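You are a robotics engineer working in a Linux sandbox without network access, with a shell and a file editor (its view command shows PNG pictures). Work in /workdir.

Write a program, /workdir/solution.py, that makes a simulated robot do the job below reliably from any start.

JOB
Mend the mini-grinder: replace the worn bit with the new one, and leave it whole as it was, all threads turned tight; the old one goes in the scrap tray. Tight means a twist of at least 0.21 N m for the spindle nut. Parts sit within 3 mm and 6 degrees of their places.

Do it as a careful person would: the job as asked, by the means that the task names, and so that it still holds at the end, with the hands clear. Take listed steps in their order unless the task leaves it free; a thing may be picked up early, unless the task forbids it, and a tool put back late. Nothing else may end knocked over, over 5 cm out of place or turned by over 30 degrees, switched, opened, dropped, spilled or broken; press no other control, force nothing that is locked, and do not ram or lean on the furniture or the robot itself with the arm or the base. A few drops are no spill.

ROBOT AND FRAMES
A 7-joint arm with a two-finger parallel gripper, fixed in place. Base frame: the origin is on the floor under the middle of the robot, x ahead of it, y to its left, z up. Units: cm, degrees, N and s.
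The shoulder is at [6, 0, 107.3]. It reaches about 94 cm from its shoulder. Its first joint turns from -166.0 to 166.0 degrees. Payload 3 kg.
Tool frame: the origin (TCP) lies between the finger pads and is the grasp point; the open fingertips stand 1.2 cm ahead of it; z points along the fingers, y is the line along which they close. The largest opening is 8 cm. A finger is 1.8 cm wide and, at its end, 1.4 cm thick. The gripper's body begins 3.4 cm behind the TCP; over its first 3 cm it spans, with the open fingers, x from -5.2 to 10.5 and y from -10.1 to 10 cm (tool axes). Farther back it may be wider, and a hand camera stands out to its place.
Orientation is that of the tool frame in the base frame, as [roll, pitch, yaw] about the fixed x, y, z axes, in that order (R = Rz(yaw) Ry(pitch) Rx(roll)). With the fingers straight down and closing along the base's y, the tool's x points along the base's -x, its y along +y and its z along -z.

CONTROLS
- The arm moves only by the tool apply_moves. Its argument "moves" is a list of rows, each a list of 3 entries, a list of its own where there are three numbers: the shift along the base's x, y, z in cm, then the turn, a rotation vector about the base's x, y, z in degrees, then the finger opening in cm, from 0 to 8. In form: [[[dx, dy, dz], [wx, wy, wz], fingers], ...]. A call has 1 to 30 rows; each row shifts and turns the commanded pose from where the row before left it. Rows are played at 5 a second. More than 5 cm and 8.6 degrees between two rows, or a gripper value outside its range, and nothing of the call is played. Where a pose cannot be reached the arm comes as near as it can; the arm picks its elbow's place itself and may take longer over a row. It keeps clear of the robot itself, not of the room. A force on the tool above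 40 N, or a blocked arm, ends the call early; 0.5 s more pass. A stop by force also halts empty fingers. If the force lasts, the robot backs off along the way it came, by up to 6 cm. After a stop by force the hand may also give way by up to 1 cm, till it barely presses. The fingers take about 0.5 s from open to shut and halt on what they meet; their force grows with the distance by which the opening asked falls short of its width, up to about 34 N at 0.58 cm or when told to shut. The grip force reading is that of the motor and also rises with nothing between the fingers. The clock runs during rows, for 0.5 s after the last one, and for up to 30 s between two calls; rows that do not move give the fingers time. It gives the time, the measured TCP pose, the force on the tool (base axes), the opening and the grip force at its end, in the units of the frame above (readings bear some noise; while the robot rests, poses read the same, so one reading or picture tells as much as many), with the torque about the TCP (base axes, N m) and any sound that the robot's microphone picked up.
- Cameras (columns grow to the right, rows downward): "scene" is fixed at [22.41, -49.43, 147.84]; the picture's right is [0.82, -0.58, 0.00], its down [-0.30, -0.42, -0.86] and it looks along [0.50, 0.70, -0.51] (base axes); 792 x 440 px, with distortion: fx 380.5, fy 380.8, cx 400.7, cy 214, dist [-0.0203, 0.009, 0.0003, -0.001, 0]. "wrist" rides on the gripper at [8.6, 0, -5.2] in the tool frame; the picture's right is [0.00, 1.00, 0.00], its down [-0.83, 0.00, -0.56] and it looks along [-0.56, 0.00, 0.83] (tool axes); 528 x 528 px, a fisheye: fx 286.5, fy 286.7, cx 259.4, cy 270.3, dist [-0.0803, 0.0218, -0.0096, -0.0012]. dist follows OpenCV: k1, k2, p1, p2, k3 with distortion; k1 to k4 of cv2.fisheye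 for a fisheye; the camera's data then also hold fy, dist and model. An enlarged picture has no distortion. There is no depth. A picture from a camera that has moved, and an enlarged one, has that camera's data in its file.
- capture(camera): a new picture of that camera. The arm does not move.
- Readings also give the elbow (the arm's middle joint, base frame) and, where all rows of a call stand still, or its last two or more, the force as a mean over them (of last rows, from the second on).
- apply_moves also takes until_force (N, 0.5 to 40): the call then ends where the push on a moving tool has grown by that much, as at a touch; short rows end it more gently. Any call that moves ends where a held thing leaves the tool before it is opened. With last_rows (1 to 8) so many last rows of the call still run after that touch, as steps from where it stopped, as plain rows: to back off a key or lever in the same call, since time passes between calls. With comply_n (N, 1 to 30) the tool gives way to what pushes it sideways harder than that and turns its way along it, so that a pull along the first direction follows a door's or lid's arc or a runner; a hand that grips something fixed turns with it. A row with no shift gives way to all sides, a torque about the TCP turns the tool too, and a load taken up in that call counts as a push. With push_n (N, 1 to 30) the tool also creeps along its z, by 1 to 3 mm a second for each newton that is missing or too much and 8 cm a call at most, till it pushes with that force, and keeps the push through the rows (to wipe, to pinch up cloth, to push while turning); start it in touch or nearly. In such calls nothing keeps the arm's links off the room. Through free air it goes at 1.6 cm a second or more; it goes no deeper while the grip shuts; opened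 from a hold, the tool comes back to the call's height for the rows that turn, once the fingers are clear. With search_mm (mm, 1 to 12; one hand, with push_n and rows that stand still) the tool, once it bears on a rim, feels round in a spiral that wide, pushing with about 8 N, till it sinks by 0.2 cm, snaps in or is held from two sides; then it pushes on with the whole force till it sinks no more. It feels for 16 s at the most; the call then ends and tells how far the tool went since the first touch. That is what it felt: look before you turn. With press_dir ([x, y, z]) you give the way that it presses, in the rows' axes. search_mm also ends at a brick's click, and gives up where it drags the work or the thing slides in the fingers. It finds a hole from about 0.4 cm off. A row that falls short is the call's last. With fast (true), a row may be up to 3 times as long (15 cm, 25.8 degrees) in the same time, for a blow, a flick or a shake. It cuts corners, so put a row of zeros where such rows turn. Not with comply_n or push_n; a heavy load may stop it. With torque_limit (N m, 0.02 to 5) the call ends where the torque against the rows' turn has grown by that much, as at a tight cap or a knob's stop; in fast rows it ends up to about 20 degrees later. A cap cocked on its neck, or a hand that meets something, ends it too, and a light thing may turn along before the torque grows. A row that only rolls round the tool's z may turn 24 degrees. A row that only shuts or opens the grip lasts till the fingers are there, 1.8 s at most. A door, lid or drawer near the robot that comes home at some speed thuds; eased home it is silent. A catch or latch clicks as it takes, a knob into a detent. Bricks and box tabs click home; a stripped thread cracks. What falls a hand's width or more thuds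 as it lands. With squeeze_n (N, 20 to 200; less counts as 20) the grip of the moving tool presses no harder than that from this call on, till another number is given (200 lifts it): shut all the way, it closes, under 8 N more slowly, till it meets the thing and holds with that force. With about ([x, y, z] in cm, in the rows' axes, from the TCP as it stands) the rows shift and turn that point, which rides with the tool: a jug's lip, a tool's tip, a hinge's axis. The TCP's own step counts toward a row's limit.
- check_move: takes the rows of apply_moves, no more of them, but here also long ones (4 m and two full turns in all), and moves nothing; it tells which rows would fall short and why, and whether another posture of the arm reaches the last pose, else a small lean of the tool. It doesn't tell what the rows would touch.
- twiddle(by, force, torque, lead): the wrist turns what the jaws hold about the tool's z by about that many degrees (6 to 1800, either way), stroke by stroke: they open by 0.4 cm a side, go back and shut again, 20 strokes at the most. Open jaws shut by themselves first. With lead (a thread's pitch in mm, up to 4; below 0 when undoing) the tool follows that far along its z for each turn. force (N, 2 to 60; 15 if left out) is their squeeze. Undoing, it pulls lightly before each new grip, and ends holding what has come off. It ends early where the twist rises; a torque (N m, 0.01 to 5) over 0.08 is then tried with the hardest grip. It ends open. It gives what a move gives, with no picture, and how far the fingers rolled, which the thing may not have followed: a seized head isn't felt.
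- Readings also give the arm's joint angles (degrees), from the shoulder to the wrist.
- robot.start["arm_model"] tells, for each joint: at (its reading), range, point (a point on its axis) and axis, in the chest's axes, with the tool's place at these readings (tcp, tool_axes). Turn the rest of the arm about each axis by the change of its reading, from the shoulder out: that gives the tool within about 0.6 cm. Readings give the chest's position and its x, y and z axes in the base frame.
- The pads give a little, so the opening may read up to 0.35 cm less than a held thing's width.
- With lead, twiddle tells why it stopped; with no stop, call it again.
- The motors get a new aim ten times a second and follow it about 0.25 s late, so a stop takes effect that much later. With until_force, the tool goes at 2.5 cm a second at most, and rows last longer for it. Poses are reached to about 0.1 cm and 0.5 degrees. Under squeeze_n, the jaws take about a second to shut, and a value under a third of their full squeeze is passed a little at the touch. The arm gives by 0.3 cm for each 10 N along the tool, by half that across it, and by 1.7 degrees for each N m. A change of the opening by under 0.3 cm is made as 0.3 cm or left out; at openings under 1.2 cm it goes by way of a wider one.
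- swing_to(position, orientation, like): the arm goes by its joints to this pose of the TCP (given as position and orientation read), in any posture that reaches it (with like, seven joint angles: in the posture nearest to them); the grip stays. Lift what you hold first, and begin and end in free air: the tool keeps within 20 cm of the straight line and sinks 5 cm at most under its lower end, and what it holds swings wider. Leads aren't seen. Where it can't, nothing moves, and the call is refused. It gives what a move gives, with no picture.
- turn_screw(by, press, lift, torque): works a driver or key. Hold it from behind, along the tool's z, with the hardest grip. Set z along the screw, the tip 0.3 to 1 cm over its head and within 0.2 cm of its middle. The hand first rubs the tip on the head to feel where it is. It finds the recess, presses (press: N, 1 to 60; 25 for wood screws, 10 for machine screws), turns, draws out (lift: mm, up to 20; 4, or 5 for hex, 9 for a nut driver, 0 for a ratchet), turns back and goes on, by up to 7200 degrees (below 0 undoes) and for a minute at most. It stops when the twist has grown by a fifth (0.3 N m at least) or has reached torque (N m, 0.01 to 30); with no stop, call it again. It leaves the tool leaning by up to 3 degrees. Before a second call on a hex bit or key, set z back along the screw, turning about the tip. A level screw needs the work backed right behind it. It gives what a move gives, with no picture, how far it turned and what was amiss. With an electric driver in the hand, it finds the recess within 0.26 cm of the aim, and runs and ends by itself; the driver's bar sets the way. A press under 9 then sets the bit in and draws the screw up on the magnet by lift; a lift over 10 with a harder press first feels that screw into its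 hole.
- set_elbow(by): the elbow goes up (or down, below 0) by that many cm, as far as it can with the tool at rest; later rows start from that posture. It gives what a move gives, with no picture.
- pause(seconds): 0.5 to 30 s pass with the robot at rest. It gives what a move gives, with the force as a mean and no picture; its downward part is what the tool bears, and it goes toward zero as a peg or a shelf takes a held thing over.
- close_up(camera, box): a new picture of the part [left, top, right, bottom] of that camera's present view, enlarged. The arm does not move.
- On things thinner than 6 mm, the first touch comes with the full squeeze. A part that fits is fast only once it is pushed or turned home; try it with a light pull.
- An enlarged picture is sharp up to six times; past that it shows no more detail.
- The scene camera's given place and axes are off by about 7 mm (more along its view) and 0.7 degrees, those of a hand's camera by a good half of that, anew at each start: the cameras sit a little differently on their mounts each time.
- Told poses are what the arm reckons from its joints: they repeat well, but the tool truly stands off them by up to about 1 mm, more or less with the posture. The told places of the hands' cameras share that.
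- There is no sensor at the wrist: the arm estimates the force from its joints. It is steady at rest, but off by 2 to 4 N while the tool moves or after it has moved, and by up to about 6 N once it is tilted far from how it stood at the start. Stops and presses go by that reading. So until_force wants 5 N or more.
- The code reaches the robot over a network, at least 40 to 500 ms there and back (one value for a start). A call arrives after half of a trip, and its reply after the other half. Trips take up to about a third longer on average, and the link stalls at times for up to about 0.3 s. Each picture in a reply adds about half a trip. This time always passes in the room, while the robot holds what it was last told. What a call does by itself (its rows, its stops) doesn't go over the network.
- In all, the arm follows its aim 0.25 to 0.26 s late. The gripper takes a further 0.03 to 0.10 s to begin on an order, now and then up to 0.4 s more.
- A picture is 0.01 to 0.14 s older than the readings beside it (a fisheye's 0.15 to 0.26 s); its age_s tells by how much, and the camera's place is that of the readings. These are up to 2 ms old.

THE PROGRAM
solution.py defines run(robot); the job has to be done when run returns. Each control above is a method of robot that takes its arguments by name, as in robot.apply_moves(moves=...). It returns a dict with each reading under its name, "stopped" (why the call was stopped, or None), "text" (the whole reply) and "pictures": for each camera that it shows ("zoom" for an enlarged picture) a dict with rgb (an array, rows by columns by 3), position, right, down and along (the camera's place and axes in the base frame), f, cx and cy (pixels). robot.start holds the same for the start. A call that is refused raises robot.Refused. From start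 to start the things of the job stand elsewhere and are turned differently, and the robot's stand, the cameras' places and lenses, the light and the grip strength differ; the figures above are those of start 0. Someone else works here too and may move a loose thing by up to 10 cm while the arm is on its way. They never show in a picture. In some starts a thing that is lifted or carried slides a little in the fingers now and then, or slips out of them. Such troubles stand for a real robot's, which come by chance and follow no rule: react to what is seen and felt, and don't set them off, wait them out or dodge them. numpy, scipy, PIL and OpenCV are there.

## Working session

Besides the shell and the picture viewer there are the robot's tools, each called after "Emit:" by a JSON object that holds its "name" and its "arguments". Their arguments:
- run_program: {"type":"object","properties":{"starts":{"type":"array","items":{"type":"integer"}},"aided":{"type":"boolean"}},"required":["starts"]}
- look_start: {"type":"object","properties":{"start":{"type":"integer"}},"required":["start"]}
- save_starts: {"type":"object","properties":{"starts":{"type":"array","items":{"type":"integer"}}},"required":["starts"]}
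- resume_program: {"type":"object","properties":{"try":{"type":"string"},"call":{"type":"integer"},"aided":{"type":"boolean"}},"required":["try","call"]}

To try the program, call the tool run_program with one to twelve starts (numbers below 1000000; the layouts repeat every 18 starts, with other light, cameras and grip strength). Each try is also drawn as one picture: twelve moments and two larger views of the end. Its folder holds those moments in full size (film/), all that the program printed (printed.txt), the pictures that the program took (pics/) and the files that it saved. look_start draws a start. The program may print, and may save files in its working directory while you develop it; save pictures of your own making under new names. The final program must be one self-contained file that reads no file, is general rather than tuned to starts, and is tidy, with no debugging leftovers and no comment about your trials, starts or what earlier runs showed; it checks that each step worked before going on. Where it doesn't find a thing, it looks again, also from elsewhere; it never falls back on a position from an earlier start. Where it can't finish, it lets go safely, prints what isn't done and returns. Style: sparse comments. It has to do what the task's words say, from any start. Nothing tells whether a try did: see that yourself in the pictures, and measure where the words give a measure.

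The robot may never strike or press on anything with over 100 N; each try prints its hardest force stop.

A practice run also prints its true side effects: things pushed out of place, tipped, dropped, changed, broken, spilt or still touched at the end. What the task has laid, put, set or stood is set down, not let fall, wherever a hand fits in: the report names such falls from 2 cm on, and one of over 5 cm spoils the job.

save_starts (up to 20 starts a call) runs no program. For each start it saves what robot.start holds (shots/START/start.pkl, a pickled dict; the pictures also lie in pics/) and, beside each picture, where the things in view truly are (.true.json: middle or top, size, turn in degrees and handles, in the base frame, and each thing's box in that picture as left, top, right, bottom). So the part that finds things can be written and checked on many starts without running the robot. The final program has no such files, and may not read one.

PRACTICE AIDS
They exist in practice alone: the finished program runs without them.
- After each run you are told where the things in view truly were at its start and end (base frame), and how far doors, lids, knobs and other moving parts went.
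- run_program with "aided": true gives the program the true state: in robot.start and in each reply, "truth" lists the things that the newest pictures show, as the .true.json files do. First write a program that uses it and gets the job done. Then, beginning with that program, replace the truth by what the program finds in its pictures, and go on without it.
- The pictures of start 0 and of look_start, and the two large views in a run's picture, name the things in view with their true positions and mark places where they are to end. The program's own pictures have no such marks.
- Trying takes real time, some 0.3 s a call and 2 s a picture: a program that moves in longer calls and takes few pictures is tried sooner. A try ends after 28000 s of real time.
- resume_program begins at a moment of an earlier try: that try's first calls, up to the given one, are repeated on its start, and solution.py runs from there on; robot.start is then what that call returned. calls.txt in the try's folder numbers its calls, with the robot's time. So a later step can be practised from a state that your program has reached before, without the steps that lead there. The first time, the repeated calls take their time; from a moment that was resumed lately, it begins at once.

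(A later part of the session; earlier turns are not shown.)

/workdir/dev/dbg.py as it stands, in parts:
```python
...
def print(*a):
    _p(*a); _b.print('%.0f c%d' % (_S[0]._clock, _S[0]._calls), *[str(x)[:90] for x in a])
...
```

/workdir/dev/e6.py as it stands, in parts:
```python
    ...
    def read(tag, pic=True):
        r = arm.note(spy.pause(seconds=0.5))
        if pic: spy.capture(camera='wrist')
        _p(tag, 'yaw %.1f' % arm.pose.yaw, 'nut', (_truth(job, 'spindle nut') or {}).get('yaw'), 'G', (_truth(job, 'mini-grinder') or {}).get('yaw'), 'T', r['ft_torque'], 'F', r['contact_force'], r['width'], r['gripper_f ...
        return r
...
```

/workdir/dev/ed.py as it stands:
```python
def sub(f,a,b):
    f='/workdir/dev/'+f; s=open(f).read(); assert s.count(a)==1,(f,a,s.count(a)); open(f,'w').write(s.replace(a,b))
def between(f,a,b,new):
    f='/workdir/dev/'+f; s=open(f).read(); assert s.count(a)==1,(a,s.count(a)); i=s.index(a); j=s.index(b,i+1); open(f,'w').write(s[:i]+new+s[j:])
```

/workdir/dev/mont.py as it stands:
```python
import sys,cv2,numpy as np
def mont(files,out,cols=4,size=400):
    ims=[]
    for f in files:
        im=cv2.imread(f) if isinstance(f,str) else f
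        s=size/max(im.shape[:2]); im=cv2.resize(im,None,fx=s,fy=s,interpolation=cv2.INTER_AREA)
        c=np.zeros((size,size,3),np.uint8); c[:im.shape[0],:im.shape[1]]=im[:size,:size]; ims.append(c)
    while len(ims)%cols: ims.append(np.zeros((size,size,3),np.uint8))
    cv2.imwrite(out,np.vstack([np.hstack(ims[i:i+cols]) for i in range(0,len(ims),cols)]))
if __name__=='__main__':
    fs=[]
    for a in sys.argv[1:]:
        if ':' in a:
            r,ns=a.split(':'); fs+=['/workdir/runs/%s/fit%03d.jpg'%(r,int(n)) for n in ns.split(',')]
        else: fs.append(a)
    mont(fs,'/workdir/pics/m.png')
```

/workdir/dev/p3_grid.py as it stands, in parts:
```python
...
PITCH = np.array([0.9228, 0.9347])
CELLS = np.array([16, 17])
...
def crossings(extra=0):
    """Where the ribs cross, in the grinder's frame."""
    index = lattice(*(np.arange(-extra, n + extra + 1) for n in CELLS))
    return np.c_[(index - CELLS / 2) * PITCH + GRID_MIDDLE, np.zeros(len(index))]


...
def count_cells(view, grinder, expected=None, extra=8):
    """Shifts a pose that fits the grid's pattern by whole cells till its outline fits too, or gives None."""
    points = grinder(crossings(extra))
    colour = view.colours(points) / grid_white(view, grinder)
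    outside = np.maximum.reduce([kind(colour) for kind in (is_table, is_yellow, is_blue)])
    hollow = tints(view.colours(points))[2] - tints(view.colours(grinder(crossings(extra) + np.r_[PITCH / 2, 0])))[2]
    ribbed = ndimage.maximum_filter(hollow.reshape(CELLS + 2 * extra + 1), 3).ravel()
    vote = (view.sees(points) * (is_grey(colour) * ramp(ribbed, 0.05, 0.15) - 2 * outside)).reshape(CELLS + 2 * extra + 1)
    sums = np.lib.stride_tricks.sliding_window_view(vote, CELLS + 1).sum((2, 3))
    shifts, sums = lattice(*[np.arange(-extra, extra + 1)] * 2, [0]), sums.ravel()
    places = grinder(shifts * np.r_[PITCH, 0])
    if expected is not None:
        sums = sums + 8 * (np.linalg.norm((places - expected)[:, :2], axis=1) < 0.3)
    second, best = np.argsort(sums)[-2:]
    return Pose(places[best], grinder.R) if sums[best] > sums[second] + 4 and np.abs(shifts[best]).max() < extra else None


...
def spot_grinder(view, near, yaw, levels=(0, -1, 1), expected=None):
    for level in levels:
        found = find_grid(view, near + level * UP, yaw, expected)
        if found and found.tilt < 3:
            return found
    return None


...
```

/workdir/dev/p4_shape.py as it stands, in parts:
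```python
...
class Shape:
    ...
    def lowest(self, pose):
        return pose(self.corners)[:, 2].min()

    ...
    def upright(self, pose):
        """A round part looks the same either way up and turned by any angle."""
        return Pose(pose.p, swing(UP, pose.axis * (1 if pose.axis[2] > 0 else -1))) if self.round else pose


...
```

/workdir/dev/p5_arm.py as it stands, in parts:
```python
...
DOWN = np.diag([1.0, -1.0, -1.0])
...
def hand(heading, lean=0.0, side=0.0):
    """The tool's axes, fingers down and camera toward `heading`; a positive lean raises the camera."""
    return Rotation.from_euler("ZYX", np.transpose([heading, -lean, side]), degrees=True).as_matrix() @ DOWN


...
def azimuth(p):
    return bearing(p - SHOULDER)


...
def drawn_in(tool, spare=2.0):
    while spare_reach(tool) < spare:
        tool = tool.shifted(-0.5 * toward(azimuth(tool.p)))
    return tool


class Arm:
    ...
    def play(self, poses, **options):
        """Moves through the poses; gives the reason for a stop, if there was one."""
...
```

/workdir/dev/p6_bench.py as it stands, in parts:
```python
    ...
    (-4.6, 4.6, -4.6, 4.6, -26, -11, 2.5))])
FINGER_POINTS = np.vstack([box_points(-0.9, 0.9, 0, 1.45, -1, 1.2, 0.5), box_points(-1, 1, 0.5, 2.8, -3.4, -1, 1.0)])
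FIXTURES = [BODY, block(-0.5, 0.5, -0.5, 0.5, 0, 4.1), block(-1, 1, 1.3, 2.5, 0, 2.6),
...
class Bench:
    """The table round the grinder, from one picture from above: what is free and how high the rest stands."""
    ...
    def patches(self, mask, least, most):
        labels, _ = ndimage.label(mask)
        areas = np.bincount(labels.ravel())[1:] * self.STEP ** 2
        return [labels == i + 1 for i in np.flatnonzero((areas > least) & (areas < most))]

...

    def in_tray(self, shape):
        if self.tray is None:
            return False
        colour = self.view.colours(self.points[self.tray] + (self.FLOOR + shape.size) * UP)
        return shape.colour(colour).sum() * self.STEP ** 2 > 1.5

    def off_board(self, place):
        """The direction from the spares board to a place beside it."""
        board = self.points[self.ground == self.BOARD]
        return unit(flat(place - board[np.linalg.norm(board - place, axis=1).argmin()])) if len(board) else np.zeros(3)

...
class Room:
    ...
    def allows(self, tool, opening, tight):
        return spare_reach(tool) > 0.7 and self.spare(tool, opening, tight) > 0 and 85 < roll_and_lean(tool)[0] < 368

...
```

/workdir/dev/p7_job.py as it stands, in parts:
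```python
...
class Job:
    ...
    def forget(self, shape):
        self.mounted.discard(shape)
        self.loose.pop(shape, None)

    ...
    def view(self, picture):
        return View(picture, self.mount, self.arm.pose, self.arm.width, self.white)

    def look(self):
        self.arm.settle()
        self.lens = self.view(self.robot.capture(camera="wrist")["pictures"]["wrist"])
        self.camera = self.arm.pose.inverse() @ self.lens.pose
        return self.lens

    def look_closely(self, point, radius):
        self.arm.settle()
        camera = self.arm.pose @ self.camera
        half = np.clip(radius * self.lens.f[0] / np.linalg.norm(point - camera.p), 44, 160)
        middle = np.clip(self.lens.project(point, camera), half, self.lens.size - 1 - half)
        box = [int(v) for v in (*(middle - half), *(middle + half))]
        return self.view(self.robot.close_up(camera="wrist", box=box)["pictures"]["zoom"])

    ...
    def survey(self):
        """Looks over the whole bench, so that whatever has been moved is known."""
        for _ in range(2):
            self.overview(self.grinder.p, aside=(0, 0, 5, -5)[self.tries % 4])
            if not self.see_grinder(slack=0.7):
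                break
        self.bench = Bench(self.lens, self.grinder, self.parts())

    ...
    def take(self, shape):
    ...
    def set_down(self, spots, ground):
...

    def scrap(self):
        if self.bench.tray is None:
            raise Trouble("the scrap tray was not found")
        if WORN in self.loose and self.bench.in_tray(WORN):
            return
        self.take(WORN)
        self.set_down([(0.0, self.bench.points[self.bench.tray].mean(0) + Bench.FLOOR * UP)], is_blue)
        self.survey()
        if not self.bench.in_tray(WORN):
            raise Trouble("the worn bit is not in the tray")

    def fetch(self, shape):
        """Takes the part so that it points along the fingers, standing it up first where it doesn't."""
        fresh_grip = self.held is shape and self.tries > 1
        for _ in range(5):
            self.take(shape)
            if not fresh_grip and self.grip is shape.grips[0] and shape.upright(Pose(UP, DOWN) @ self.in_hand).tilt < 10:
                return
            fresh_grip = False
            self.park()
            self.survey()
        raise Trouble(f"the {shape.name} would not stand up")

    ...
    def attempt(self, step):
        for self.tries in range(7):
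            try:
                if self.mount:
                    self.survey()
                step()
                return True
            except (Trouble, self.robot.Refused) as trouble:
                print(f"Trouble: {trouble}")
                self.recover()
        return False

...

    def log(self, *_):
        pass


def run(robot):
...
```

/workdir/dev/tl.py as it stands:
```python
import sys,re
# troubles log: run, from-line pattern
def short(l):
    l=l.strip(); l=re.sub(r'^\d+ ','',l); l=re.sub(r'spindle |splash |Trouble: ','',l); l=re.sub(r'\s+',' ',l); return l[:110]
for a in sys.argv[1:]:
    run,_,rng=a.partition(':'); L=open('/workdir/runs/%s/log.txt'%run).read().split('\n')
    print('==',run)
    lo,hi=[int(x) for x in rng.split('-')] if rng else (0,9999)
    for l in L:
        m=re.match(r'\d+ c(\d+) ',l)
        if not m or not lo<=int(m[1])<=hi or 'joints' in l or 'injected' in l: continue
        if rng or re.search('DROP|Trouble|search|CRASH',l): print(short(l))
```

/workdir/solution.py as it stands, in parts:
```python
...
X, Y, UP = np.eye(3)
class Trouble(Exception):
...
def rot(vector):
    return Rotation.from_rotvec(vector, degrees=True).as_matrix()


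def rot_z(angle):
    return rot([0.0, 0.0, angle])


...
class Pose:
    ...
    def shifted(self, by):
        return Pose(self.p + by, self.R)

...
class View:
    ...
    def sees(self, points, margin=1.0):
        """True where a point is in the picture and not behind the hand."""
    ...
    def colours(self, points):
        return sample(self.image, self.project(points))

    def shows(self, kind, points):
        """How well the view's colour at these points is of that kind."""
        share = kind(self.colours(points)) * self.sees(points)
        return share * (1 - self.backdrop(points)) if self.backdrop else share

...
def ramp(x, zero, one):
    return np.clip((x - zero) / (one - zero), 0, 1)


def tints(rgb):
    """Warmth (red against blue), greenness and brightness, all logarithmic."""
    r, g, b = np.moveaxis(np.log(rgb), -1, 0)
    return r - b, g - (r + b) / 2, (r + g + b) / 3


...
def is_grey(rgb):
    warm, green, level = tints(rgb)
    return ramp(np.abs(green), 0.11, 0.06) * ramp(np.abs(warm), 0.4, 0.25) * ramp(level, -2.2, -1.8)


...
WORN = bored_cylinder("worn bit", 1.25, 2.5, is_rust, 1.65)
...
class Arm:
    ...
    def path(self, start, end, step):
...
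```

```bash
cd /workdir/dev; cat > /tmp/e.py <<'EOF'
import sys; sys.path.insert(0,'/workdir/dev')
from ed import *
between('p6_bench.py','    def in_tray','    def off_board','')
between('p7_job.py','    def scrap(self):','    def fetch','''    def tray_floor(self):
        if self.bench.tray is None:
            raise Trouble("the scrap tray was not found")
        return self.bench.points[self.bench.tray] + Bench.FLOOR * UP

    def is_scrapped(self):
        points = self.tray_floor() + WORN.size * UP
        return self.look_closely(points.mean(0), 7.0).shows(WORN.colour, points).sum() * Bench.STEP ** 2 > 1.0

    def scrap(self):
        if WORN not in (self.held, *self.mounted) and self.is_scrapped():
            return
        middle = self.tray_floor().mean(0)
        self.take(WORN)
        self.set_down([(0.0, middle)], is_blue)
        self.survey()
        if not self.is_scrapped():
            self.forget(WORN)
            raise Trouble("the worn bit is not in the tray")

''')
sub('p7_job.py','except (Trouble, self.robot.Refused) as trouble:','except (Trouble, self.robot.Refused, ValueError, IndexError, cv2.error) as trouble:')
EOF
python3 /tmp/e.py
cat > build.sh <<'EOF'
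#!/bin/bash
cd /workdir/dev; cat p[0-9]_*.py > ../solution.py
if [ $# -eq 0 ]; then python3 - <<'PY'
import re
s=open('/workdir/solution.py').read()
s=re.sub(r'\n +self\.log\(.*','',s).replace('\n    def log(self, *_):\n        pass\n','')
open('/workdir/solution.py','w').write(s)
PY
fi
for f in "$@"; do cat $f >> ../solution.py; done
python3 -c "import ast;ast.parse(open('/workdir/solution.py').read())" && wc -l ../solution.py
EOF
./build.sh; grep -n "log(" ../solution.py | grep -v np.log; awk 'length>120{print FILENAME":"FNR": "$0}' p[0-9]_*.py; head -5 ../runs/023_start62/calls.txt; grep -n -i torque ../runs/023_start62/calls.txt | cut -c1-200 | tail -4; python3 -m pyflakes ../solution.py 2>&1 | head
```

```text
1448 ../solution.py
p3_grid.py:89:     vote = (view.sees(points) * (is_grey(colour) * ramp(ribbed, 0.05, 0.15) - 2 * outside)).reshape(CELLS + 2 * extra + 1)
p3_grid.py:96:     return Pose(places[best], grinder.R) if sums[best] > sums[second] + 4 and np.abs(shifts[best]).max() < extra else None
p4_shape.py:53:         points = pose(np.vstack([s.corners.mean(0) + k * (s.corners - s.corners.mean(0)) for s in self.solids for k in (0.6, 0.85)]))
p4_shape.py:109:     grips += [Grip(np.array([s * (w - wall / 2), y, z]), X, wall, 20) for s in (1, -1) for y, z in ((-1.4, -1.3), (0.5, -1.7))]
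p4_shape.py:198:     poses += [p.shifted(ray * up + np.r_[step, 0]) for p in poses if p.tilt < 1 for step in ring(0.4, 4) for up in (0, 1)]
p5_arm.py:69:         return [Pose(start.p + t * (end.p - start.p), rot(lean0 + t * (lean1 - lean0)) @ hand(first + t * (last - first)))
p5_arm.py:74:         rows = [[(b.p - a.p).tolist(), rot_vector(b.R @ a.R.T).tolist(), self.opening] for a, b in zip(poses, poses[1:])]
p5_arm.py:116:         stopped = self.play([Pose(self.pose.p, rot_z(a) @ self.pose.R) for a in np.linspace(0, by, 31)], torque_limit=torque)
p6_bench.py:12:     (-2.1, 2.1, -10.1, 10.1, -6, -3.4, 1.1), (-3.1, 3.1, -10.3, 10.3, -10.5, -6, 1.3), (-5.3, -2.5, -2, 2, -9, -4.5, 1.1),
p6_bench.py:46:         paper = [patch & bare for patch in self.patches(other, 150, np.inf) if white[patch].sum() * self.STEP ** 2 > 110]
p6_bench.py:96:         """Places on the table, and places on the grid, that show a patch of the part's colour and size, the best first."""
p7_job.py:52:         found = spot_grinder(self.look(), self.grinder.p, self.grinder.yaw, expected=self.grinder.p if self.mount else None)
p7_job.py:120:         raised = [self.grinder @ shape.seat.shifted(UP * up) for up in np.arange(0, 4.3 - shape.lowest(shape.seat), 0.35)]
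p7_job.py:146:         tools = [drawn_in(Pose(place + 13 * UP, hand(azimuth(place) + 180 + turn))) for turn in (0, 45, -45, 90, -90, 130, 170)]
p7_job.py:157:         return pose if score > (0.58 if self.tries < 4 else 0.5) and -0.6 < shape.lowest(pose) - place[2] < 2.0 else None
p7_job.py:206:         """The tool's pose, the opening and the grip that take the part as upright and as squarely as there is room for."""
p7_job.py:373:             if not fresh_grip and self.grip is shape.grips[0] and shape.upright(Pose(UP, DOWN) @ self.in_hand).tilt < 10:
1 0.1 s capture
2 1.0 s apply_moves
3 2.9 s apply_moves
4 4.0 s pause
5 4.1 s capture
python3.13: No module named pyflakes
```

```bash
cd /workdir/dev; cat > /tmp/e.py <<'EOF'
import sys; sys.path.insert(0,'/workdir/dev')
from ed import *
between('p3_grid.py','    hollow = tints','    shifts, sums =','''    rib, cell = (tints(view.colours(p))[2] for p in (points, grinder(crossings(extra) + np.r_[PITCH / 2, 0])))
    size = CELLS + 2 * extra + 1
    ribbed = ndimage.maximum_filter((rib - cell).reshape(size), 3).ravel()
    vote = view.sees(points) * (is_grey(colour) * ramp(ribbed, 0.05, 0.15) - 2 * outside)
    sums = np.lib.stride_tricks.sliding_window_view(vote.reshape(size), CELLS + 1).sum((2, 3))
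''')
sub('p3_grid.py','''    return Pose(places[best], grinder.R) if sums[best] > sums[second] + 4 and np.abs(shifts[best]).max() < extra else None
''','''    sure = sums[best] > sums[second] + 4 and np.abs(shifts[best]).max() < extra
    return Pose(places[best], grinder.R) if sure else None
''')
sub('p4_shape.py','''        points = pose(np.vstack([s.corners.mean(0) + k * (s.corners - s.corners.mean(0)) for s in self.solids for k in (0.6, 0.85)]))
''','''        inner = [k * s.corners + (1 - k) * s.corners.mean(0) for s in self.solids for k in (0.6, 0.85)]
        points = pose(np.vstack(inner))
''')
sub('p4_shape.py','X, wall, 20) for s in','X, wall, 20)\n              for s in')
sub('p4_shape.py','''np.r_[step, 0]) for p in poses if p.tilt < 1 for''','''np.r_[step, 0])\n              for p in poses if p.tilt < 1 for''')
sub('p5_arm.py','''        return [Pose(start.p + t * (end.p - start.p), rot(lean0 + t * (lean1 - lean0)) @ hand(first + t * (last - first)))
''','''        return [Pose(start.p + t * (end.p - start.p),
                     rot(lean0 + t * (lean1 - lean0)) @ hand(first + t * (last - first)))
''')
sub('p5_arm.py','self.opening] for a, b in zip','self.opening]\n                for a, b in zip')
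sub('p5_arm.py','''        stopped = self.play([Pose(self.pose.p, rot_z(a) @ self.pose.R) for a in np.linspace(0, by, 31)], torque_limit=torque)
''','''        stroke = [Pose(self.pose.p, rot_z(a) @ self.pose.R) for a in np.linspace(0, by, 31)]
        stopped = self.play(stroke, torque_limit=torque)
''')
between('p6_bench.py','    (-2.1, 2.1, -10.1','FINGER_POINTS = ','''    (-2.1, 2.1, -10.1, 10.1, -6, -3.4, 1.1), (-3.1, 3.1, -10.3, 10.3, -10.5, -6, 1.3),
    (-5.3, -2.5, -2, 2, -9, -4.5, 1.1), (7.3, 9.6, -1.5, 1.5, -8.3, -4.4, 1.1), (9.6, 11.3, -1.5, 1.5, -8.3, -5.6, 1.1),
    (3, 8, -1.5, 1.5, -9.5, -7, 1.3), (-4.6, 4.6, -4.6, 4.6, -26, -11, 2.5))])
''')
sub('p6_bench.py','self.patches(other, 150, np.inf) if white','self.patches(other, 150, np.inf)\n                 if white')
sub('p6_bench.py','''"""Places on the table, and places on the grid, that show a patch of the part's colour and size, the best first."""''','''"""Places on the table, and on the grid, that show a patch of the part's colour and size, the best first."""''')
sub('p7_job.py','''        found = spot_grinder(self.look(), self.grinder.p, self.grinder.yaw, expected=self.grinder.p if self.mount else None)
''','''        expected = self.grinder.p if self.mount else None
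        found = spot_grinder(self.look(), self.grinder.p, self.grinder.yaw, expected=expected)
''')
sub('p7_job.py','''        raised = [self.grinder @ shape.seat.shifted(UP * up) for up in np.arange(0, 4.3 - shape.lowest(shape.seat), 0.35)]
''','''        heights = np.arange(0, 4.3 - shape.lowest(shape.seat), 0.35)
        raised = [self.grinder @ shape.seat.shifted(UP * up) for up in heights]
''')
sub('p7_job.py','''        tools = [drawn_in(Pose(place + 13 * UP, hand(azimuth(place) + 180 + turn))) for turn in (0, 45, -45, 90, -90, 130, 170)]
''','''        headings = azimuth(place) + 180 + np.array([0, 45, -45, 90, -90, 130, 170])
        tools = [drawn_in(Pose(place + 13 * UP, hand(heading))) for heading in headings]
''')
sub('p7_job.py','''        return pose if score > (0.58 if self.tries < 4 else 0.5) and -0.6 < shape.lowest(pose) - place[2] < 2.0 else None
''','''        rests_there = -0.6 < shape.lowest(pose) - place[2] < 2.0
        return pose if rests_there and score > (0.58 if self.tries < 4 else 0.5) else None
''')
sub('p7_job.py','''"""The tool's pose, the opening and the grip that take the part as upright and as squarely as there is room for."""''','''"""The tool's pose, the opening and the grip that take the part as upright and squarely as room allows."""''')
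sub('p7_job.py','''            if not fresh_grip and self.grip is shape.grips[0] and shape.upright(Pose(UP, DOWN) @ self.in_hand).tilt < 10:
''','''            straight = self.grip is shape.grips[0] and shape.upright(Pose(UP, DOWN) @ self.in_hand).tilt < 10
            if straight and not fresh_grip:
''')
EOF
python3 /tmp/e.py; ./build.sh; awk 'length>120{print FILENAME":"FNR": "$0}' ../solution.py; python3 - <<'EOF'
import ast,re,collections
s=open('/workdir/solution.py').read(); t=ast.parse(s)
words=collections.Counter(re.findall(r'\w+',s))
names=set()
for n in ast.walk(t):
    if isinstance(n,(ast.FunctionDef,ast.ClassDef)): names.add(n.name)
    if isinstance(n,ast.Name) and isinstance(n.ctx,ast.Store): names.add(n.id)
    if isinstance(n,ast.Attribute) and isinstance(n.ctx,ast.Store): names.add(n.attr)
    if isinstance(n,ast.alias): names.add((n.asname or n.name))
print([n for n in names if words[n]<2])
EOF
grep -n "#" ../solution.py; ./build.sh dbg.py
```

```text
1462 ../solution.py
['__matmul__', '__call__']
19:# ---------------------------------------------------------------- geometry
106:# ---------------------------------------------------------------- pictures
241:# ---------------------------------------------------------------- colours, against the white of the grinder's grid
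299:# ---------------------------------------------------------------- the grinder's grid
458:# ---------------------------------------------------------------- the parts' shapes
482:# The fingers close on the point along `across`; None means anywhere square to the part's axis.
579:# ---------------------------------------------------------------- finding a part in a picture
665:# ---------------------------------------------------------------- the arm
791:# ---------------------------------------------------------------- the bench
961:# ---------------------------------------------------------------- the job
991:    # ------------------------------------------------------------ looking
1147:    # ------------------------------------------------------------ handling
1178:        if shape is NEW and pose.tilt > 60:  # having toppled off the board, its top end points away from it
1297:    # ------------------------------------------------------------ the steps
1559 ../solution.py
```

Emit:
{"name": "run_program", "arguments": {"starts": [100,101,102,103,104,105,106,107,108,109,110,111]}}

```text
start 100: the program ran to its end; ended at 693 s after 240 calls; force stops 0; side effects: none; picture: runs/024_start100/film.png
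truly, at the start (base frame, cm): mini-grinder middle [51.8, 52.1, 78.8], turned -12.0 degrees; new bit middle [69.4, 45.6, 74.2], turned 46.0 degrees; splash hood middle [52.4, 55.2, 83.9], turned -12.0 degrees; spindle nut middle [52.3, 54.5, 84.1], turned -12.0 degrees; worn bit middle [52.3, 54.5, 82.1], turned -12.0 degrees; mini scrap top [43.0, 76.9, 73.4], turned -50.0 degrees
truly, at the end (base frame, cm): mini-grinder middle [51.8, 52.2, 78.8], turned -11.0 degrees; new bit middle [52.3, 54.5, 82.1], turned -2.0 degrees; splash hood middle [52.4, 55.2, 83.9], turned -11.0 degrees; spindle nut middle [52.3, 54.5, 84.1], turned -37.0 degrees; worn bit middle [43.3, 77.5, 74.6], turned -11.0 degrees; mini scrap top [43.0, 76.9, 73.4], turned -50.0 degrees; spares board middle [64.0, 30.7, 74.0], turned -62.0 degrees; scrap tray middle [43.0, 76.9, 74.4], turned -50.0 degrees; grinder leaflet middle [80.6, 66.4, 86.3], turned -30.0 degrees
691 c240 Done.

start 101: the program ran to its end; ended at 637 s after 269 calls; force stops 0; side effects: none; picture: runs/024_start101/film.png
truly, at the start (base frame, cm): mini-grinder middle [66.5, 45.7, 78.8], turned -58.0 degrees; new bit middle [70.8, 20.4, 74.2], turned -55.0 degrees; splash hood middle [69.2, 47.4, 83.9], turned -58.0 degrees; spindle nut middle [68.6, 47.0, 84.1], turned -58.0 degrees; worn bit middle [68.6, 47.0, 82.1], turned -58.0 degrees; mini scrap top [48.6, 62.1, 73.4], turned -62.0 degrees
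truly, at the end (base frame, cm): mini-grinder middle [66.6, 45.7, 78.8], turned -58.0 degrees; new bit middle [68.6, 47.0, 82.1], turned 152.0 degrees; splash hood middle [69.2, 47.4, 83.9], turned -58.0 degrees; spindle nut middle [68.6, 47.0, 84.1], turned 91.0 degrees; worn bit middle [48.4, 61.9, 74.6], turned -58.0 degrees; mini scrap top [48.6, 62.1, 73.4], turned -62.0 degrees; grinder leaflet middle [84.0, 63.6, 86.3], turned -46.0 degrees; spares board middle [77.8, 25.6, 74.0], turned -55.0 degrees; scrap tray middle [48.6, 62.1, 74.4], turned -62.0 degrees
636 c269 Done.

start 102: the program ran to its end; ended at 593 s after 244 calls; force stops 0; side effects: none; picture: runs/024_start102/film.png
truly, at the start (base frame, cm): mini-grinder middle [56.1, 45.1, 78.8], turned -51.0 degrees; new bit middle [69.6, 35.4, 74.2], turned 14.0 degrees; splash hood middle [58.5, 47.1, 83.9], turned -51.0 degrees; spindle nut middle [58.0, 46.6, 84.1], turned -51.0 degrees; worn bit middle [58.0, 46.6, 82.1], turned -51.0 degrees; mini scrap top [33.6, 53.0, 73.4], turned -5.0 degrees; spares board middle [75.0, 24.0, 74.0], turned -54.0 degrees
truly, at the end (base frame, cm): mini-grinder middle [56.1, 45.2, 78.8], turned -51.0 degrees; new bit middle [58.0, 46.7, 82.1], turned -59.0 degrees; splash hood middle [58.5, 47.1, 83.9], turned -51.0 degrees; spindle nut middle [58.0, 46.7, 84.1], turned 111.0 degrees; worn bit middle [33.4, 52.8, 74.6], turned -51.0 degrees; mini scrap top [33.6, 53.0, 73.4], turned -5.0 degrees; grinder leaflet middle [71.2, 65.1, 86.3], turned -38.0 degrees; scrap tray middle [33.6, 53.0, 74.4], turned -5.0 degrees; spares board middle [75.0, 24.0, 74.0], turned -54.0 degrees
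592 c244 Done.

start 103: the program ran to its end; ended at 639 s after 239 calls; force stops 0; side effects: none; picture: runs/024_start103/film.png
truly, at the start (base frame, cm): mini-grinder middle [56.3, 53.8, 78.8], turned -8.0 degrees; new bit middle [67.7, 29.4, 74.2], turned -122.0 degrees; splash hood middle [56.8, 57.0, 83.9], turned -8.0 degrees; worn bit middle [56.7, 56.2, 82.1], turned -8.0 degrees; mini scrap top [41.2, 68.7, 73.4], turned -49.0 degrees; scrap tray middle [41.2, 68.7, 74.4], turned -49.0 degrees
truly, at the end (base frame, cm): mini-grinder middle [56.3, 53.9, 78.8], turned -8.0 degrees; new bit middle [56.6, 56.3, 82.1], turned -122.0 degrees; splash hood middle [56.7, 57.0, 83.9], turned -8.0 degrees; worn bit middle [41.4, 68.6, 74.6], turned 7.0 degrees; mini scrap top [41.2, 68.7, 73.4], turned -49.0 degrees; scrap tray middle [41.2, 68.7, 74.4], turned -49.0 degrees; spares board middle [75.2, 41.8, 74.0], turned -38.0 degrees; grinder leaflet middle [67.4, 81.0, 86.3], turned -38.0 degrees
638 c239 Done.

start 104: the program ran to its end; ended at 481 s after 211 calls; force stops 0; side effects: mini worn was dropped, not set down; picture: runs/024_start104/film.png
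truly, at the start (base frame, cm): mini-grinder middle [62.5, 36.9, 78.8], turned -37.0 degrees; new bit middle [81.4, 37.5, 74.2], turned -98.0 degrees; splash hood middle [64.4, 39.5, 83.9], turned -37.0 degrees; spindle nut middle [64.0, 38.9, 84.1], turned -37.0 degrees; worn bit middle [64.0, 38.9, 82.1], turned -37.0 degrees; mini scrap top [42.9, 50.1, 73.4], turned -66.0 degrees; scrap tray middle [42.9, 50.1, 74.4], turned -66.0 degrees
truly, at the end (base frame, cm): mini-grinder middle [62.5, 36.9, 78.8], turned -36.0 degrees; new bit middle [73.3, 9.2, 74.2], turned 79.0 degrees; splash hood middle [54.8, 57.0, 76.3], turned -37.0 degrees; spindle nut middle [44.2, 38.3, 73.7], turned 96.0 degrees; worn bit middle [43.0, 45.4, 74.6], turned -148.0 degrees; mini scrap top [42.9, 50.1, 73.4], turned -66.0 degrees; spares board middle [75.6, 21.4, 74.0], turned -51.0 degrees; bulb holder middle [89.7, 29.6, 45.2], turned 135.0 degrees
300 c99 Trouble: a move was stopped: stopped in row 5: the held thing left the tool; the commanded
364 c143 Trouble: a move was stopped: stopped in row 4: the held thing left the tool; the commanded
382 c154 Trouble: the new bit is not where it was
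403 c165 Trouble: the new bit is not where it was
425 c176 Trouble: the new bit is not where it was
480 c211 Trouble: the new bit is not where it was
480 c211 CRASH SystemError('dev: too many troubles')

start 105: the program ran to its end; ended at 655 s after 246 calls; force stops 0; side effects: none; picture: runs/024_start105/film.png
truly, at the start (base frame, cm): mini-grinder middle [62.3, 36.9, 78.8], turned -61.0 degrees; new bit middle [78.1, 31.8, 74.2], turned 47.0 degrees; splash hood middle [65.0, 38.4, 83.9], turned -61.0 degrees; spindle nut middle [64.4, 38.1, 84.1], turned -61.0 degrees; worn bit middle [64.4, 38.1, 82.1], turned -61.0 degrees; mini scrap top [54.9, 57.3, 73.4], turned -11.0 degrees
truly, at the end (base frame, cm): mini-grinder middle [62.3, 36.9, 78.8], turned -61.0 degrees; new bit middle [64.5, 38.1, 82.1], turned 136.0 degrees; splash hood middle [65.1, 38.4, 83.9], turned -62.0 degrees; spindle nut middle [64.4, 38.1, 84.1], turned 94.0 degrees; worn bit middle [54.7, 57.2, 74.6], turned -61.0 degrees; mini scrap top [54.9, 57.3, 73.4], turned -11.0 degrees; scrap tray middle [54.9, 57.3, 74.4], turned -11.0 degrees; spares board middle [88.8, 30.4, 74.0], turned -40.0 degrees
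653 c246 Done.

start 106: the program ran to its end; ended at 640 s after 283 calls; force stops 0; side effects: none; picture: runs/024_start106/film.png
truly, at the start (base frame, cm): mini-grinder middle [57.8, 42.9, 78.8], turned -85.0 degrees; new bit middle [72.3, 29.3, 74.6], turned -66.0 degrees; splash hood middle [60.9, 43.2, 83.9], turned -85.0 degrees; spindle nut middle [60.2, 43.1, 84.1], turned -85.0 degrees; worn bit middle [60.2, 43.1, 82.1], turned -85.0 degrees; mini scrap top [36.3, 59.2, 73.4], turned -63.0 degrees
truly, at the end (base frame, cm): mini-grinder middle [57.8, 42.9, 78.8], turned -85.0 degrees; new bit middle [60.2, 43.0, 82.1], turned 129.0 degrees; splash hood middle [60.9, 43.1, 83.9], turned -86.0 degrees; spindle nut middle [60.2, 43.1, 84.1], turned 77.0 degrees; worn bit middle [36.4, 59.2, 74.6], turned -120.0 degrees; mini scrap top [36.3, 59.2, 73.4], turned -63.0 degrees; grinder leaflet middle [80.1, 57.4, 86.3], turned -51.0 degrees; scrap tray middle [36.3, 59.2, 74.4], turned -63.0 degrees; spares board middle [80.2, 28.5, 74.0], turned -44.0 degrees
293 c100 Trouble: a move was stopped: stopped in row 4: the held thing left the tool; the commanded
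639 c283 Done.

start 107: the program ran to its end; ended at 643 s after 244 calls; force stops 0; side effects: none; picture: runs/024_start107/film.png
truly, at the start (base frame, cm): mini-grinder middle [63.0, 32.2, 78.8], turned -9.0 degrees; new bit middle [75.7, 15.7, 74.2], turned 76.0 degrees; splash hood middle [63.5, 35.3, 83.9], turned -9.0 degrees; spindle nut middle [63.4, 34.6, 84.1], turned -9.0 degrees; worn bit middle [63.4, 34.6, 82.1], turned -9.0 degrees; mini scrap top [38.4, 44.1, 73.4], turned -56.0 degrees
truly, at the end (base frame, cm): mini-grinder middle [62.9, 32.3, 78.8], turned -9.0 degrees; new bit middle [63.3, 34.7, 82.1], turned 150.0 degrees; splash hood middle [63.3, 35.3, 83.9], turned -9.0 degrees; spindle nut middle [63.2, 34.6, 84.1], turned -33.0 degrees; worn bit middle [38.4, 43.8, 74.6], turned -10.0 degrees; mini scrap top [38.4, 44.1, 73.4], turned -56.0 degrees; scrap tray middle [38.4, 44.1, 74.4], turned -56.0 degrees; grinder leaflet middle [87.4, 42.4, 86.3], turned -43.0 degrees; spares board middle [82.8, 20.2, 74.0], turned -31.0 degrees
642 c244 Done.

start 108: the program ran to its end; ended at 627 s after 254 calls; force stops 0; side effects: none; picture: runs/024_start108/film.png
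truly, at the start (base frame, cm): mini-grinder middle [49.7, 46.2, 78.8], turned -66.0 degrees; new bit middle [66.5, 35.7, 74.2], turned 137.0 degrees; splash hood middle [52.6, 47.5, 83.9], turned -66.0 degrees; spindle nut middle [51.9, 47.2, 84.1], turned -66.0 degrees; worn bit middle [51.9, 47.2, 82.1], turned -66.0 degrees; mini scrap top [36.5, 64.6, 73.4], turned -57.0 degrees; spares board middle [65.0, 21.1, 74.0], turned -56.0 degrees
truly, at the end (base frame, cm): mini-grinder middle [49.7, 46.2, 78.8], turned -66.0 degrees; new bit middle [51.9, 47.1, 82.1], turned 150.0 degrees; splash hood middle [52.6, 47.4, 83.9], turned -66.0 degrees; spindle nut middle [51.9, 47.2, 84.1], turned 85.0 degrees; worn bit middle [36.7, 64.4, 74.6], turned -66.0 degrees; mini scrap top [36.5, 64.6, 73.4], turned -57.0 degrees; scrap tray middle [36.5, 64.6, 74.4], turned -57.0 degrees; grinder leaflet middle [66.9, 69.4, 86.3], turned -33.0 degrees; spares board middle [65.0, 21.1, 74.0], turned -56.0 degrees
354 c146 Trouble: the spindle nut is not where it was
626 c254 Done.

start 109: the program ran to its end; ended at 634 s after 234 calls; force stops 0; side effects: none; picture: runs/024_start109/film.png
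truly, at the start (base frame, cm): mini-grinder middle [44.2, 28.3, 78.8], turned -41.0 degrees; new bit middle [64.9, 20.4, 74.2], turned 173.0 degrees; splash hood middle [46.3, 30.7, 83.9], turned -41.0 degrees; spindle nut middle [45.8, 30.1, 84.1], turned -41.0 degrees; worn bit middle [45.8, 30.1, 82.1], turned -41.0 degrees; mini scrap top [37.1, 47.7, 73.4], turned -37.0 degrees
truly, at the end (base frame, cm): mini-grinder middle [44.2, 28.3, 78.8], turned -41.0 degrees; new bit middle [45.8, 30.1, 82.1], turned 172.0 degrees; splash hood middle [46.3, 30.7, 83.9], turned -41.0 degrees; spindle nut middle [45.8, 30.1, 84.1], turned -72.0 degrees; worn bit middle [37.0, 47.7, 74.6], turned -11.0 degrees; mini scrap top [37.1, 47.7, 73.4], turned -37.0 degrees; scrap tray middle [37.1, 47.7, 74.4], turned -37.0 degrees; grinder leaflet middle [65.7, 48.2, 86.3], turned -44.0 degrees
633 c234 Done.

start 110: the program ran to its end; ended at 769 s after 260 calls; force stops 0; side effects: none; picture: runs/024_start110/film.png
truly, at the start (base frame, cm): mini-grinder middle [42.5, 34.6, 78.8], turned -52.0 degrees; new bit middle [54.9, 15.7, 74.2], turned 61.0 degrees; splash hood middle [45.0, 36.5, 83.9], turned -52.0 degrees; spindle nut middle [44.4, 36.1, 84.1], turned -52.0 degrees; worn bit middle [44.4, 36.1, 82.1], turned -52.0 degrees; mini scrap top [25.3, 46.8, 73.4], turned -63.0 degrees; spares board middle [69.9, 17.3, 74.0], turned -47.0 degrees
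truly, at the end (base frame, cm): mini-grinder middle [42.5, 34.6, 78.8], turned -52.0 degrees; new bit middle [44.4, 36.1, 82.1], turned 54.0 degrees; splash hood middle [44.9, 36.5, 83.9], turned -52.0 degrees; spindle nut middle [44.4, 36.1, 84.1], turned 113.0 degrees; worn bit middle [25.0, 46.7, 74.6], turned -53.0 degrees; mini scrap top [25.3, 46.8, 73.4], turned -63.0 degrees; scrap tray middle [25.3, 46.8, 74.4], turned -63.0 degrees; grinder leaflet middle [56.9, 55.6, 86.3], turned -55.0 degrees
766 c260 Done.

start 111: the program ran to its end; ended at 658 s after 249 calls; force stops 0; side effects: none; picture: runs/024_start111/film.png
truly, at the start (base frame, cm): mini-grinder middle [60.1, 40.8, 78.8], turned -48.0 degrees; new bit middle [67.5, 18.8, 75.2], turned 128.0 degrees; splash hood middle [62.4, 42.9, 83.9], turned -48.0 degrees; spindle nut middle [61.9, 42.4, 84.1], turned -48.0 degrees; worn bit middle [61.9, 42.4, 82.1], turned -48.0 degrees; mini scrap top [33.8, 55.1, 73.4], turned -11.0 degrees
truly, at the end (base frame, cm): mini-grinder middle [60.1, 40.9, 78.8], turned -48.0 degrees; new bit middle [62.0, 42.5, 82.1], turned 128.0 degrees; splash hood middle [62.4, 43.0, 83.9], turned -48.0 degrees; spindle nut middle [61.9, 42.5, 84.1], turned 111.0 degrees; worn bit middle [33.8, 55.4, 74.6], turned -49.0 degrees; mini scrap top [33.8, 55.1, 73.4], turned -11.0 degrees; grinder leaflet middle [73.0, 63.2, 86.3], turned -52.0 degrees; spares board middle [70.7, 17.9, 74.0], turned -63.0 degrees; scrap tray middle [33.8, 55.1, 74.4], turned -11.0 degrees
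656 c249 Done.
```

```bash
cd /workdir/dev; python3 tl.py 024_start104:88-215; python3 tl.py 024_start106:92-135; python3 mont.py 024_start104:11,12,13,14,15,16,17,18
```

```text
== 024_start104
c92 #8 see worn bit [63.91 38.96 82.24] tilt 0 s0.73
c98 #9 held worn bit [-0.14 0.03 0.96] ax [-0.01 0. -1. ] s1.00
c99 apply_moves [51.15, 45.64, 88.03] ['heard: thud', 'stopped in row 5: the held thing left the tool; the com
c99 a move was stopped: stopped in row 5: the held thing left the tool; the commanded pose is now the measured
c111 #10 see new bit [81.25 37.49 74.23] tilt 0 s0.71
c118 #11 held new bit [0.01 0.04 1.44] ax [ 0.25 -0. -0.97] s0.75
c123 #12 held new bit [0.09 0.1 1.41] ax [ 0.25 -0. -0.97] s0.96
c136 #13 see new bit [77.91 6.8 74.31] tilt 0 s0.92
c142 #14 held new bit [0.03 0.05 0.89] ax [-0.01 -0. -1. ] s0.93
c143 apply_moves [77.88, 6.86, 87.85] ['stopped in row 4: the held thing left the tool; the commanded pose is 
c143 a move was stopped: stopped in row 4: the held thing left the tool; the commanded pose is now the measure
c151 #15 search new bit [80.37 6.16 74.32] tilt 90 s0.99
c154 #16 see new bit [80.21 6.11 74.31] tilt 91 s0.39
c154 the new bit is not where it was
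c162 #17 search new bit [80.35 6.16 74.29] tilt 90 s0.99
c165 #18 see new bit [80.19 6.11 74.33] tilt 91 s0.40
c165 the new bit is not where it was
c173 #19 search new bit [80.35 6.18 74.32] tilt 90 s0.98
c176 #20 see new bit [80.2 6.12 74.31] tilt 91 s0.38
c176 the new bit is not where it was
c184 #21 search new bit [80.35 6.21 74.31] tilt 90 s0.99
c187 #22 see new bit [80.2 6.11 74.31] tilt 91 s0.37
c193 #23 held new bit [-0.03 0.02 0.95] ax [ 0.96 -0.01 -0.26] s0.54
c198 #24 held new bit [0. 0.05 0.91] ax [ 0.97 -0.01 -0.26] s0.99
c211 #25 see new bit [73.76 9.2 74.06] tilt 3 s0.08
c211 the new bit is not where it was
c211 Traceback (most recent call last):
c211 CRASH SystemError('dev: too many troubles')
== 024_start106
c93 #8 see worn bit [60.28 43.13 82.19] tilt 1 s0.70
c99 #9 held worn bit [-0.05 -0. 0.81] ax [-0.01 -0.01 -1. ] s0.92
c100 apply_moves [52.27, 48.52, 87.91] ['stopped in row 4: the held thing left the tool; the commanded pose is
c100 a move was stopped: stopped in row 4: the held thing left the tool; the commanded pose is now the measure
c109 #10 search worn bit [60.02 30.2 74.26] tilt 81 s0.01
c114 #11 search worn bit [56.33 44.78 81.6 ] tilt 7 s0.71
c121 #12 search worn bit [56.35 44.77 81.54] tilt 7 s0.68
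c129 #13 held worn bit [ 0.23 -0.02 0.46] ax [-0.17 -0. -0.98] s0.75
c134 #14 held worn bit [0.19 0.01 0.46] ax [-0.17 -0. -0.99] s0.51
```

View /workdir/pics/m.png

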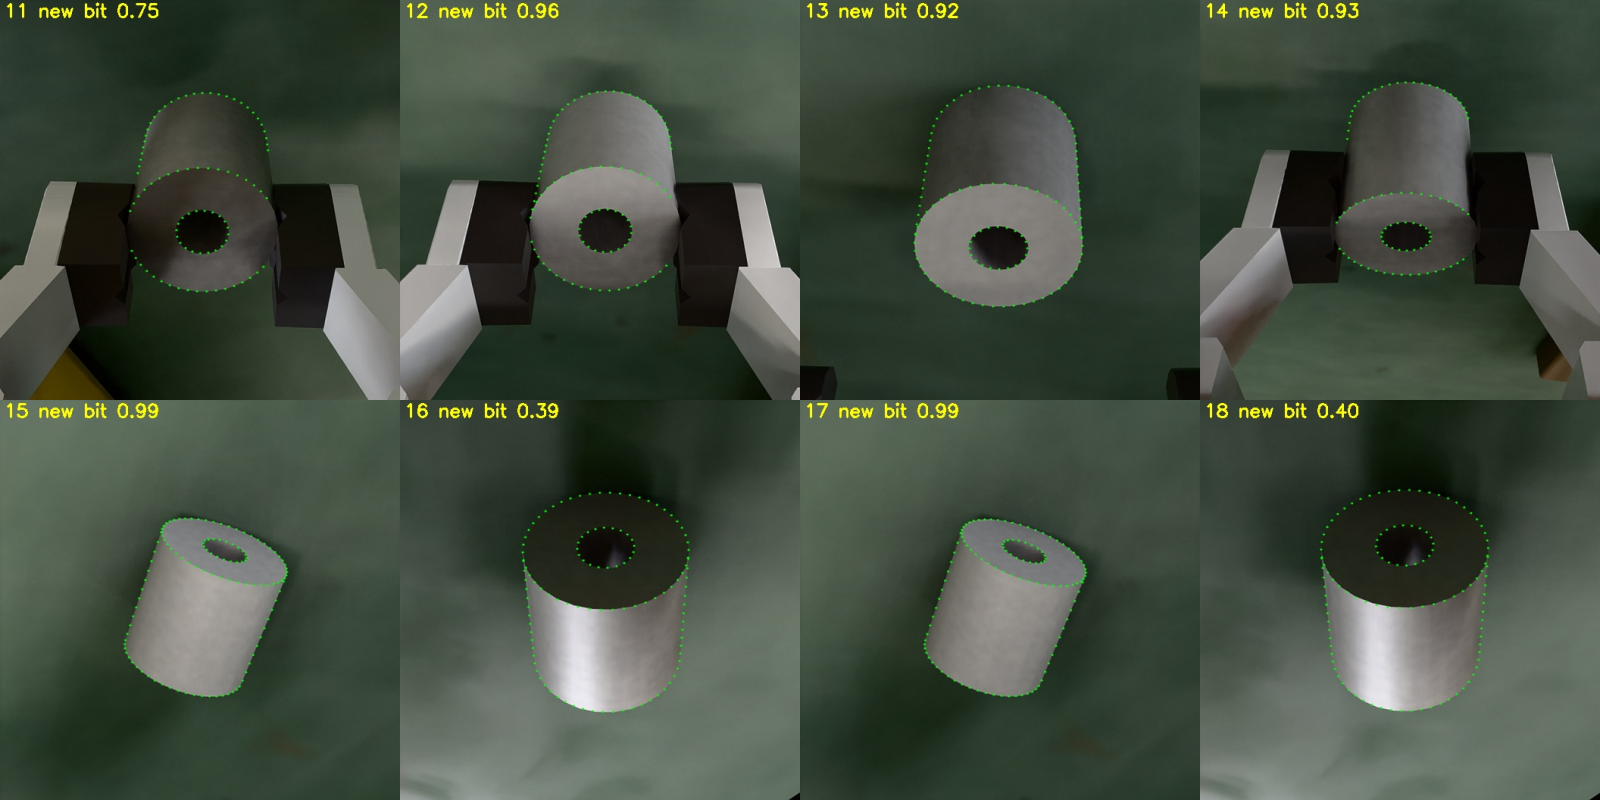

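```bash
cd /workdir/dev; ls ../runs/024_start104/pics | sed -n 1,200p | tr '\n' ' ' | cut -c1-1200; python3 mont.py 024_start104:23,24,25 $(ls ../runs/024_start104/pics/10[3-7]_zoom.png | head -1)
```

```text
000_scene.json 000_scene.png 000_wrist.json 000_wrist.png 001_scene.json 001_scene.png 004_wrist.json 004_wrist.png 008_wrist.json 008_wrist.png 011_wrist.json 011_wrist.png 015_wrist.json 015_wrist.png 019_wrist.json 019_wrist.png 022_wrist.json 022_wrist.png 026_wrist.json 026_wrist.png 030_wrist.json 030_wrist.png 033_wrist.json 033_wrist.png 038_wrist.json 038_wrist.png 039_zoom.json 039_zoom.png 044_wrist.json 044_wrist.png 048_wrist.json 048_wrist.png 049_zoom.json 049_zoom.png 056_zoom.json 056_zoom.png 063_zoom.json 063_zoom.png 064_wrist.json 064_wrist.png 074_wrist.json 074_wrist.png 078_wrist.json 078_wrist.png 079_zoom.json 079_zoom.png 091_zoom.json 091_zoom.png 097_zoom.json 097_zoom.png 098_wrist.json 098_wrist.png 107_wrist.json 107_wrist.png 110_wrist.json 110_wrist.png 111_zoom.json 111_zoom.png 117_zoom.json 117_zoom.png 123_wrist.json 123_wrist.png 124_zoom.json 124_zoom.png 127_wrist.json 127_wrist.png 132_zoom.json 132_zoom.png 139_zoom.json 139_zoom.png 145_zoom.json 145_zoom.png 146_wrist.json 146_wrist.png 154_wrist.json 154_wrist.png 159_zoom.json 159_zoom.png 165_zoom.json 165_zoom.png 170_wrist.json 170_wrist.png 174_wrist.json 174_wrist.png 175_zoom.jsols: cannot access '../runs/024_start104/pics/10[3-7]_zoom.png': No such file or directory
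```

View /workdir/pics/m.png

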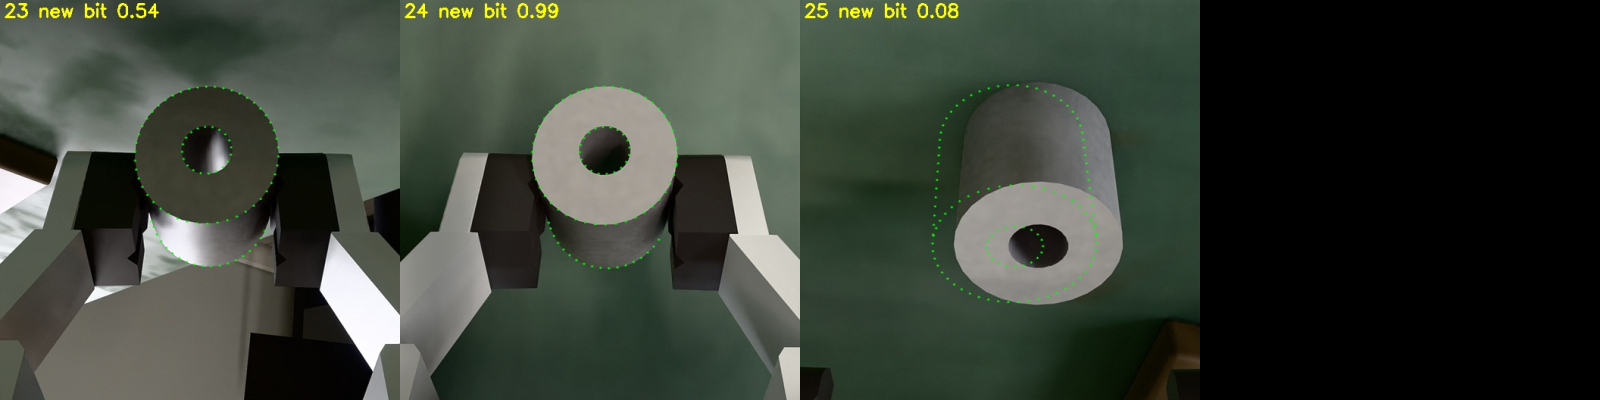

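```bash
cd /workdir/dev; python3 mont.py ../runs/024_start104/pics/110_wrist.png ../runs/024_start104/pics/111_zoom.png
```

```text
(no output)
```

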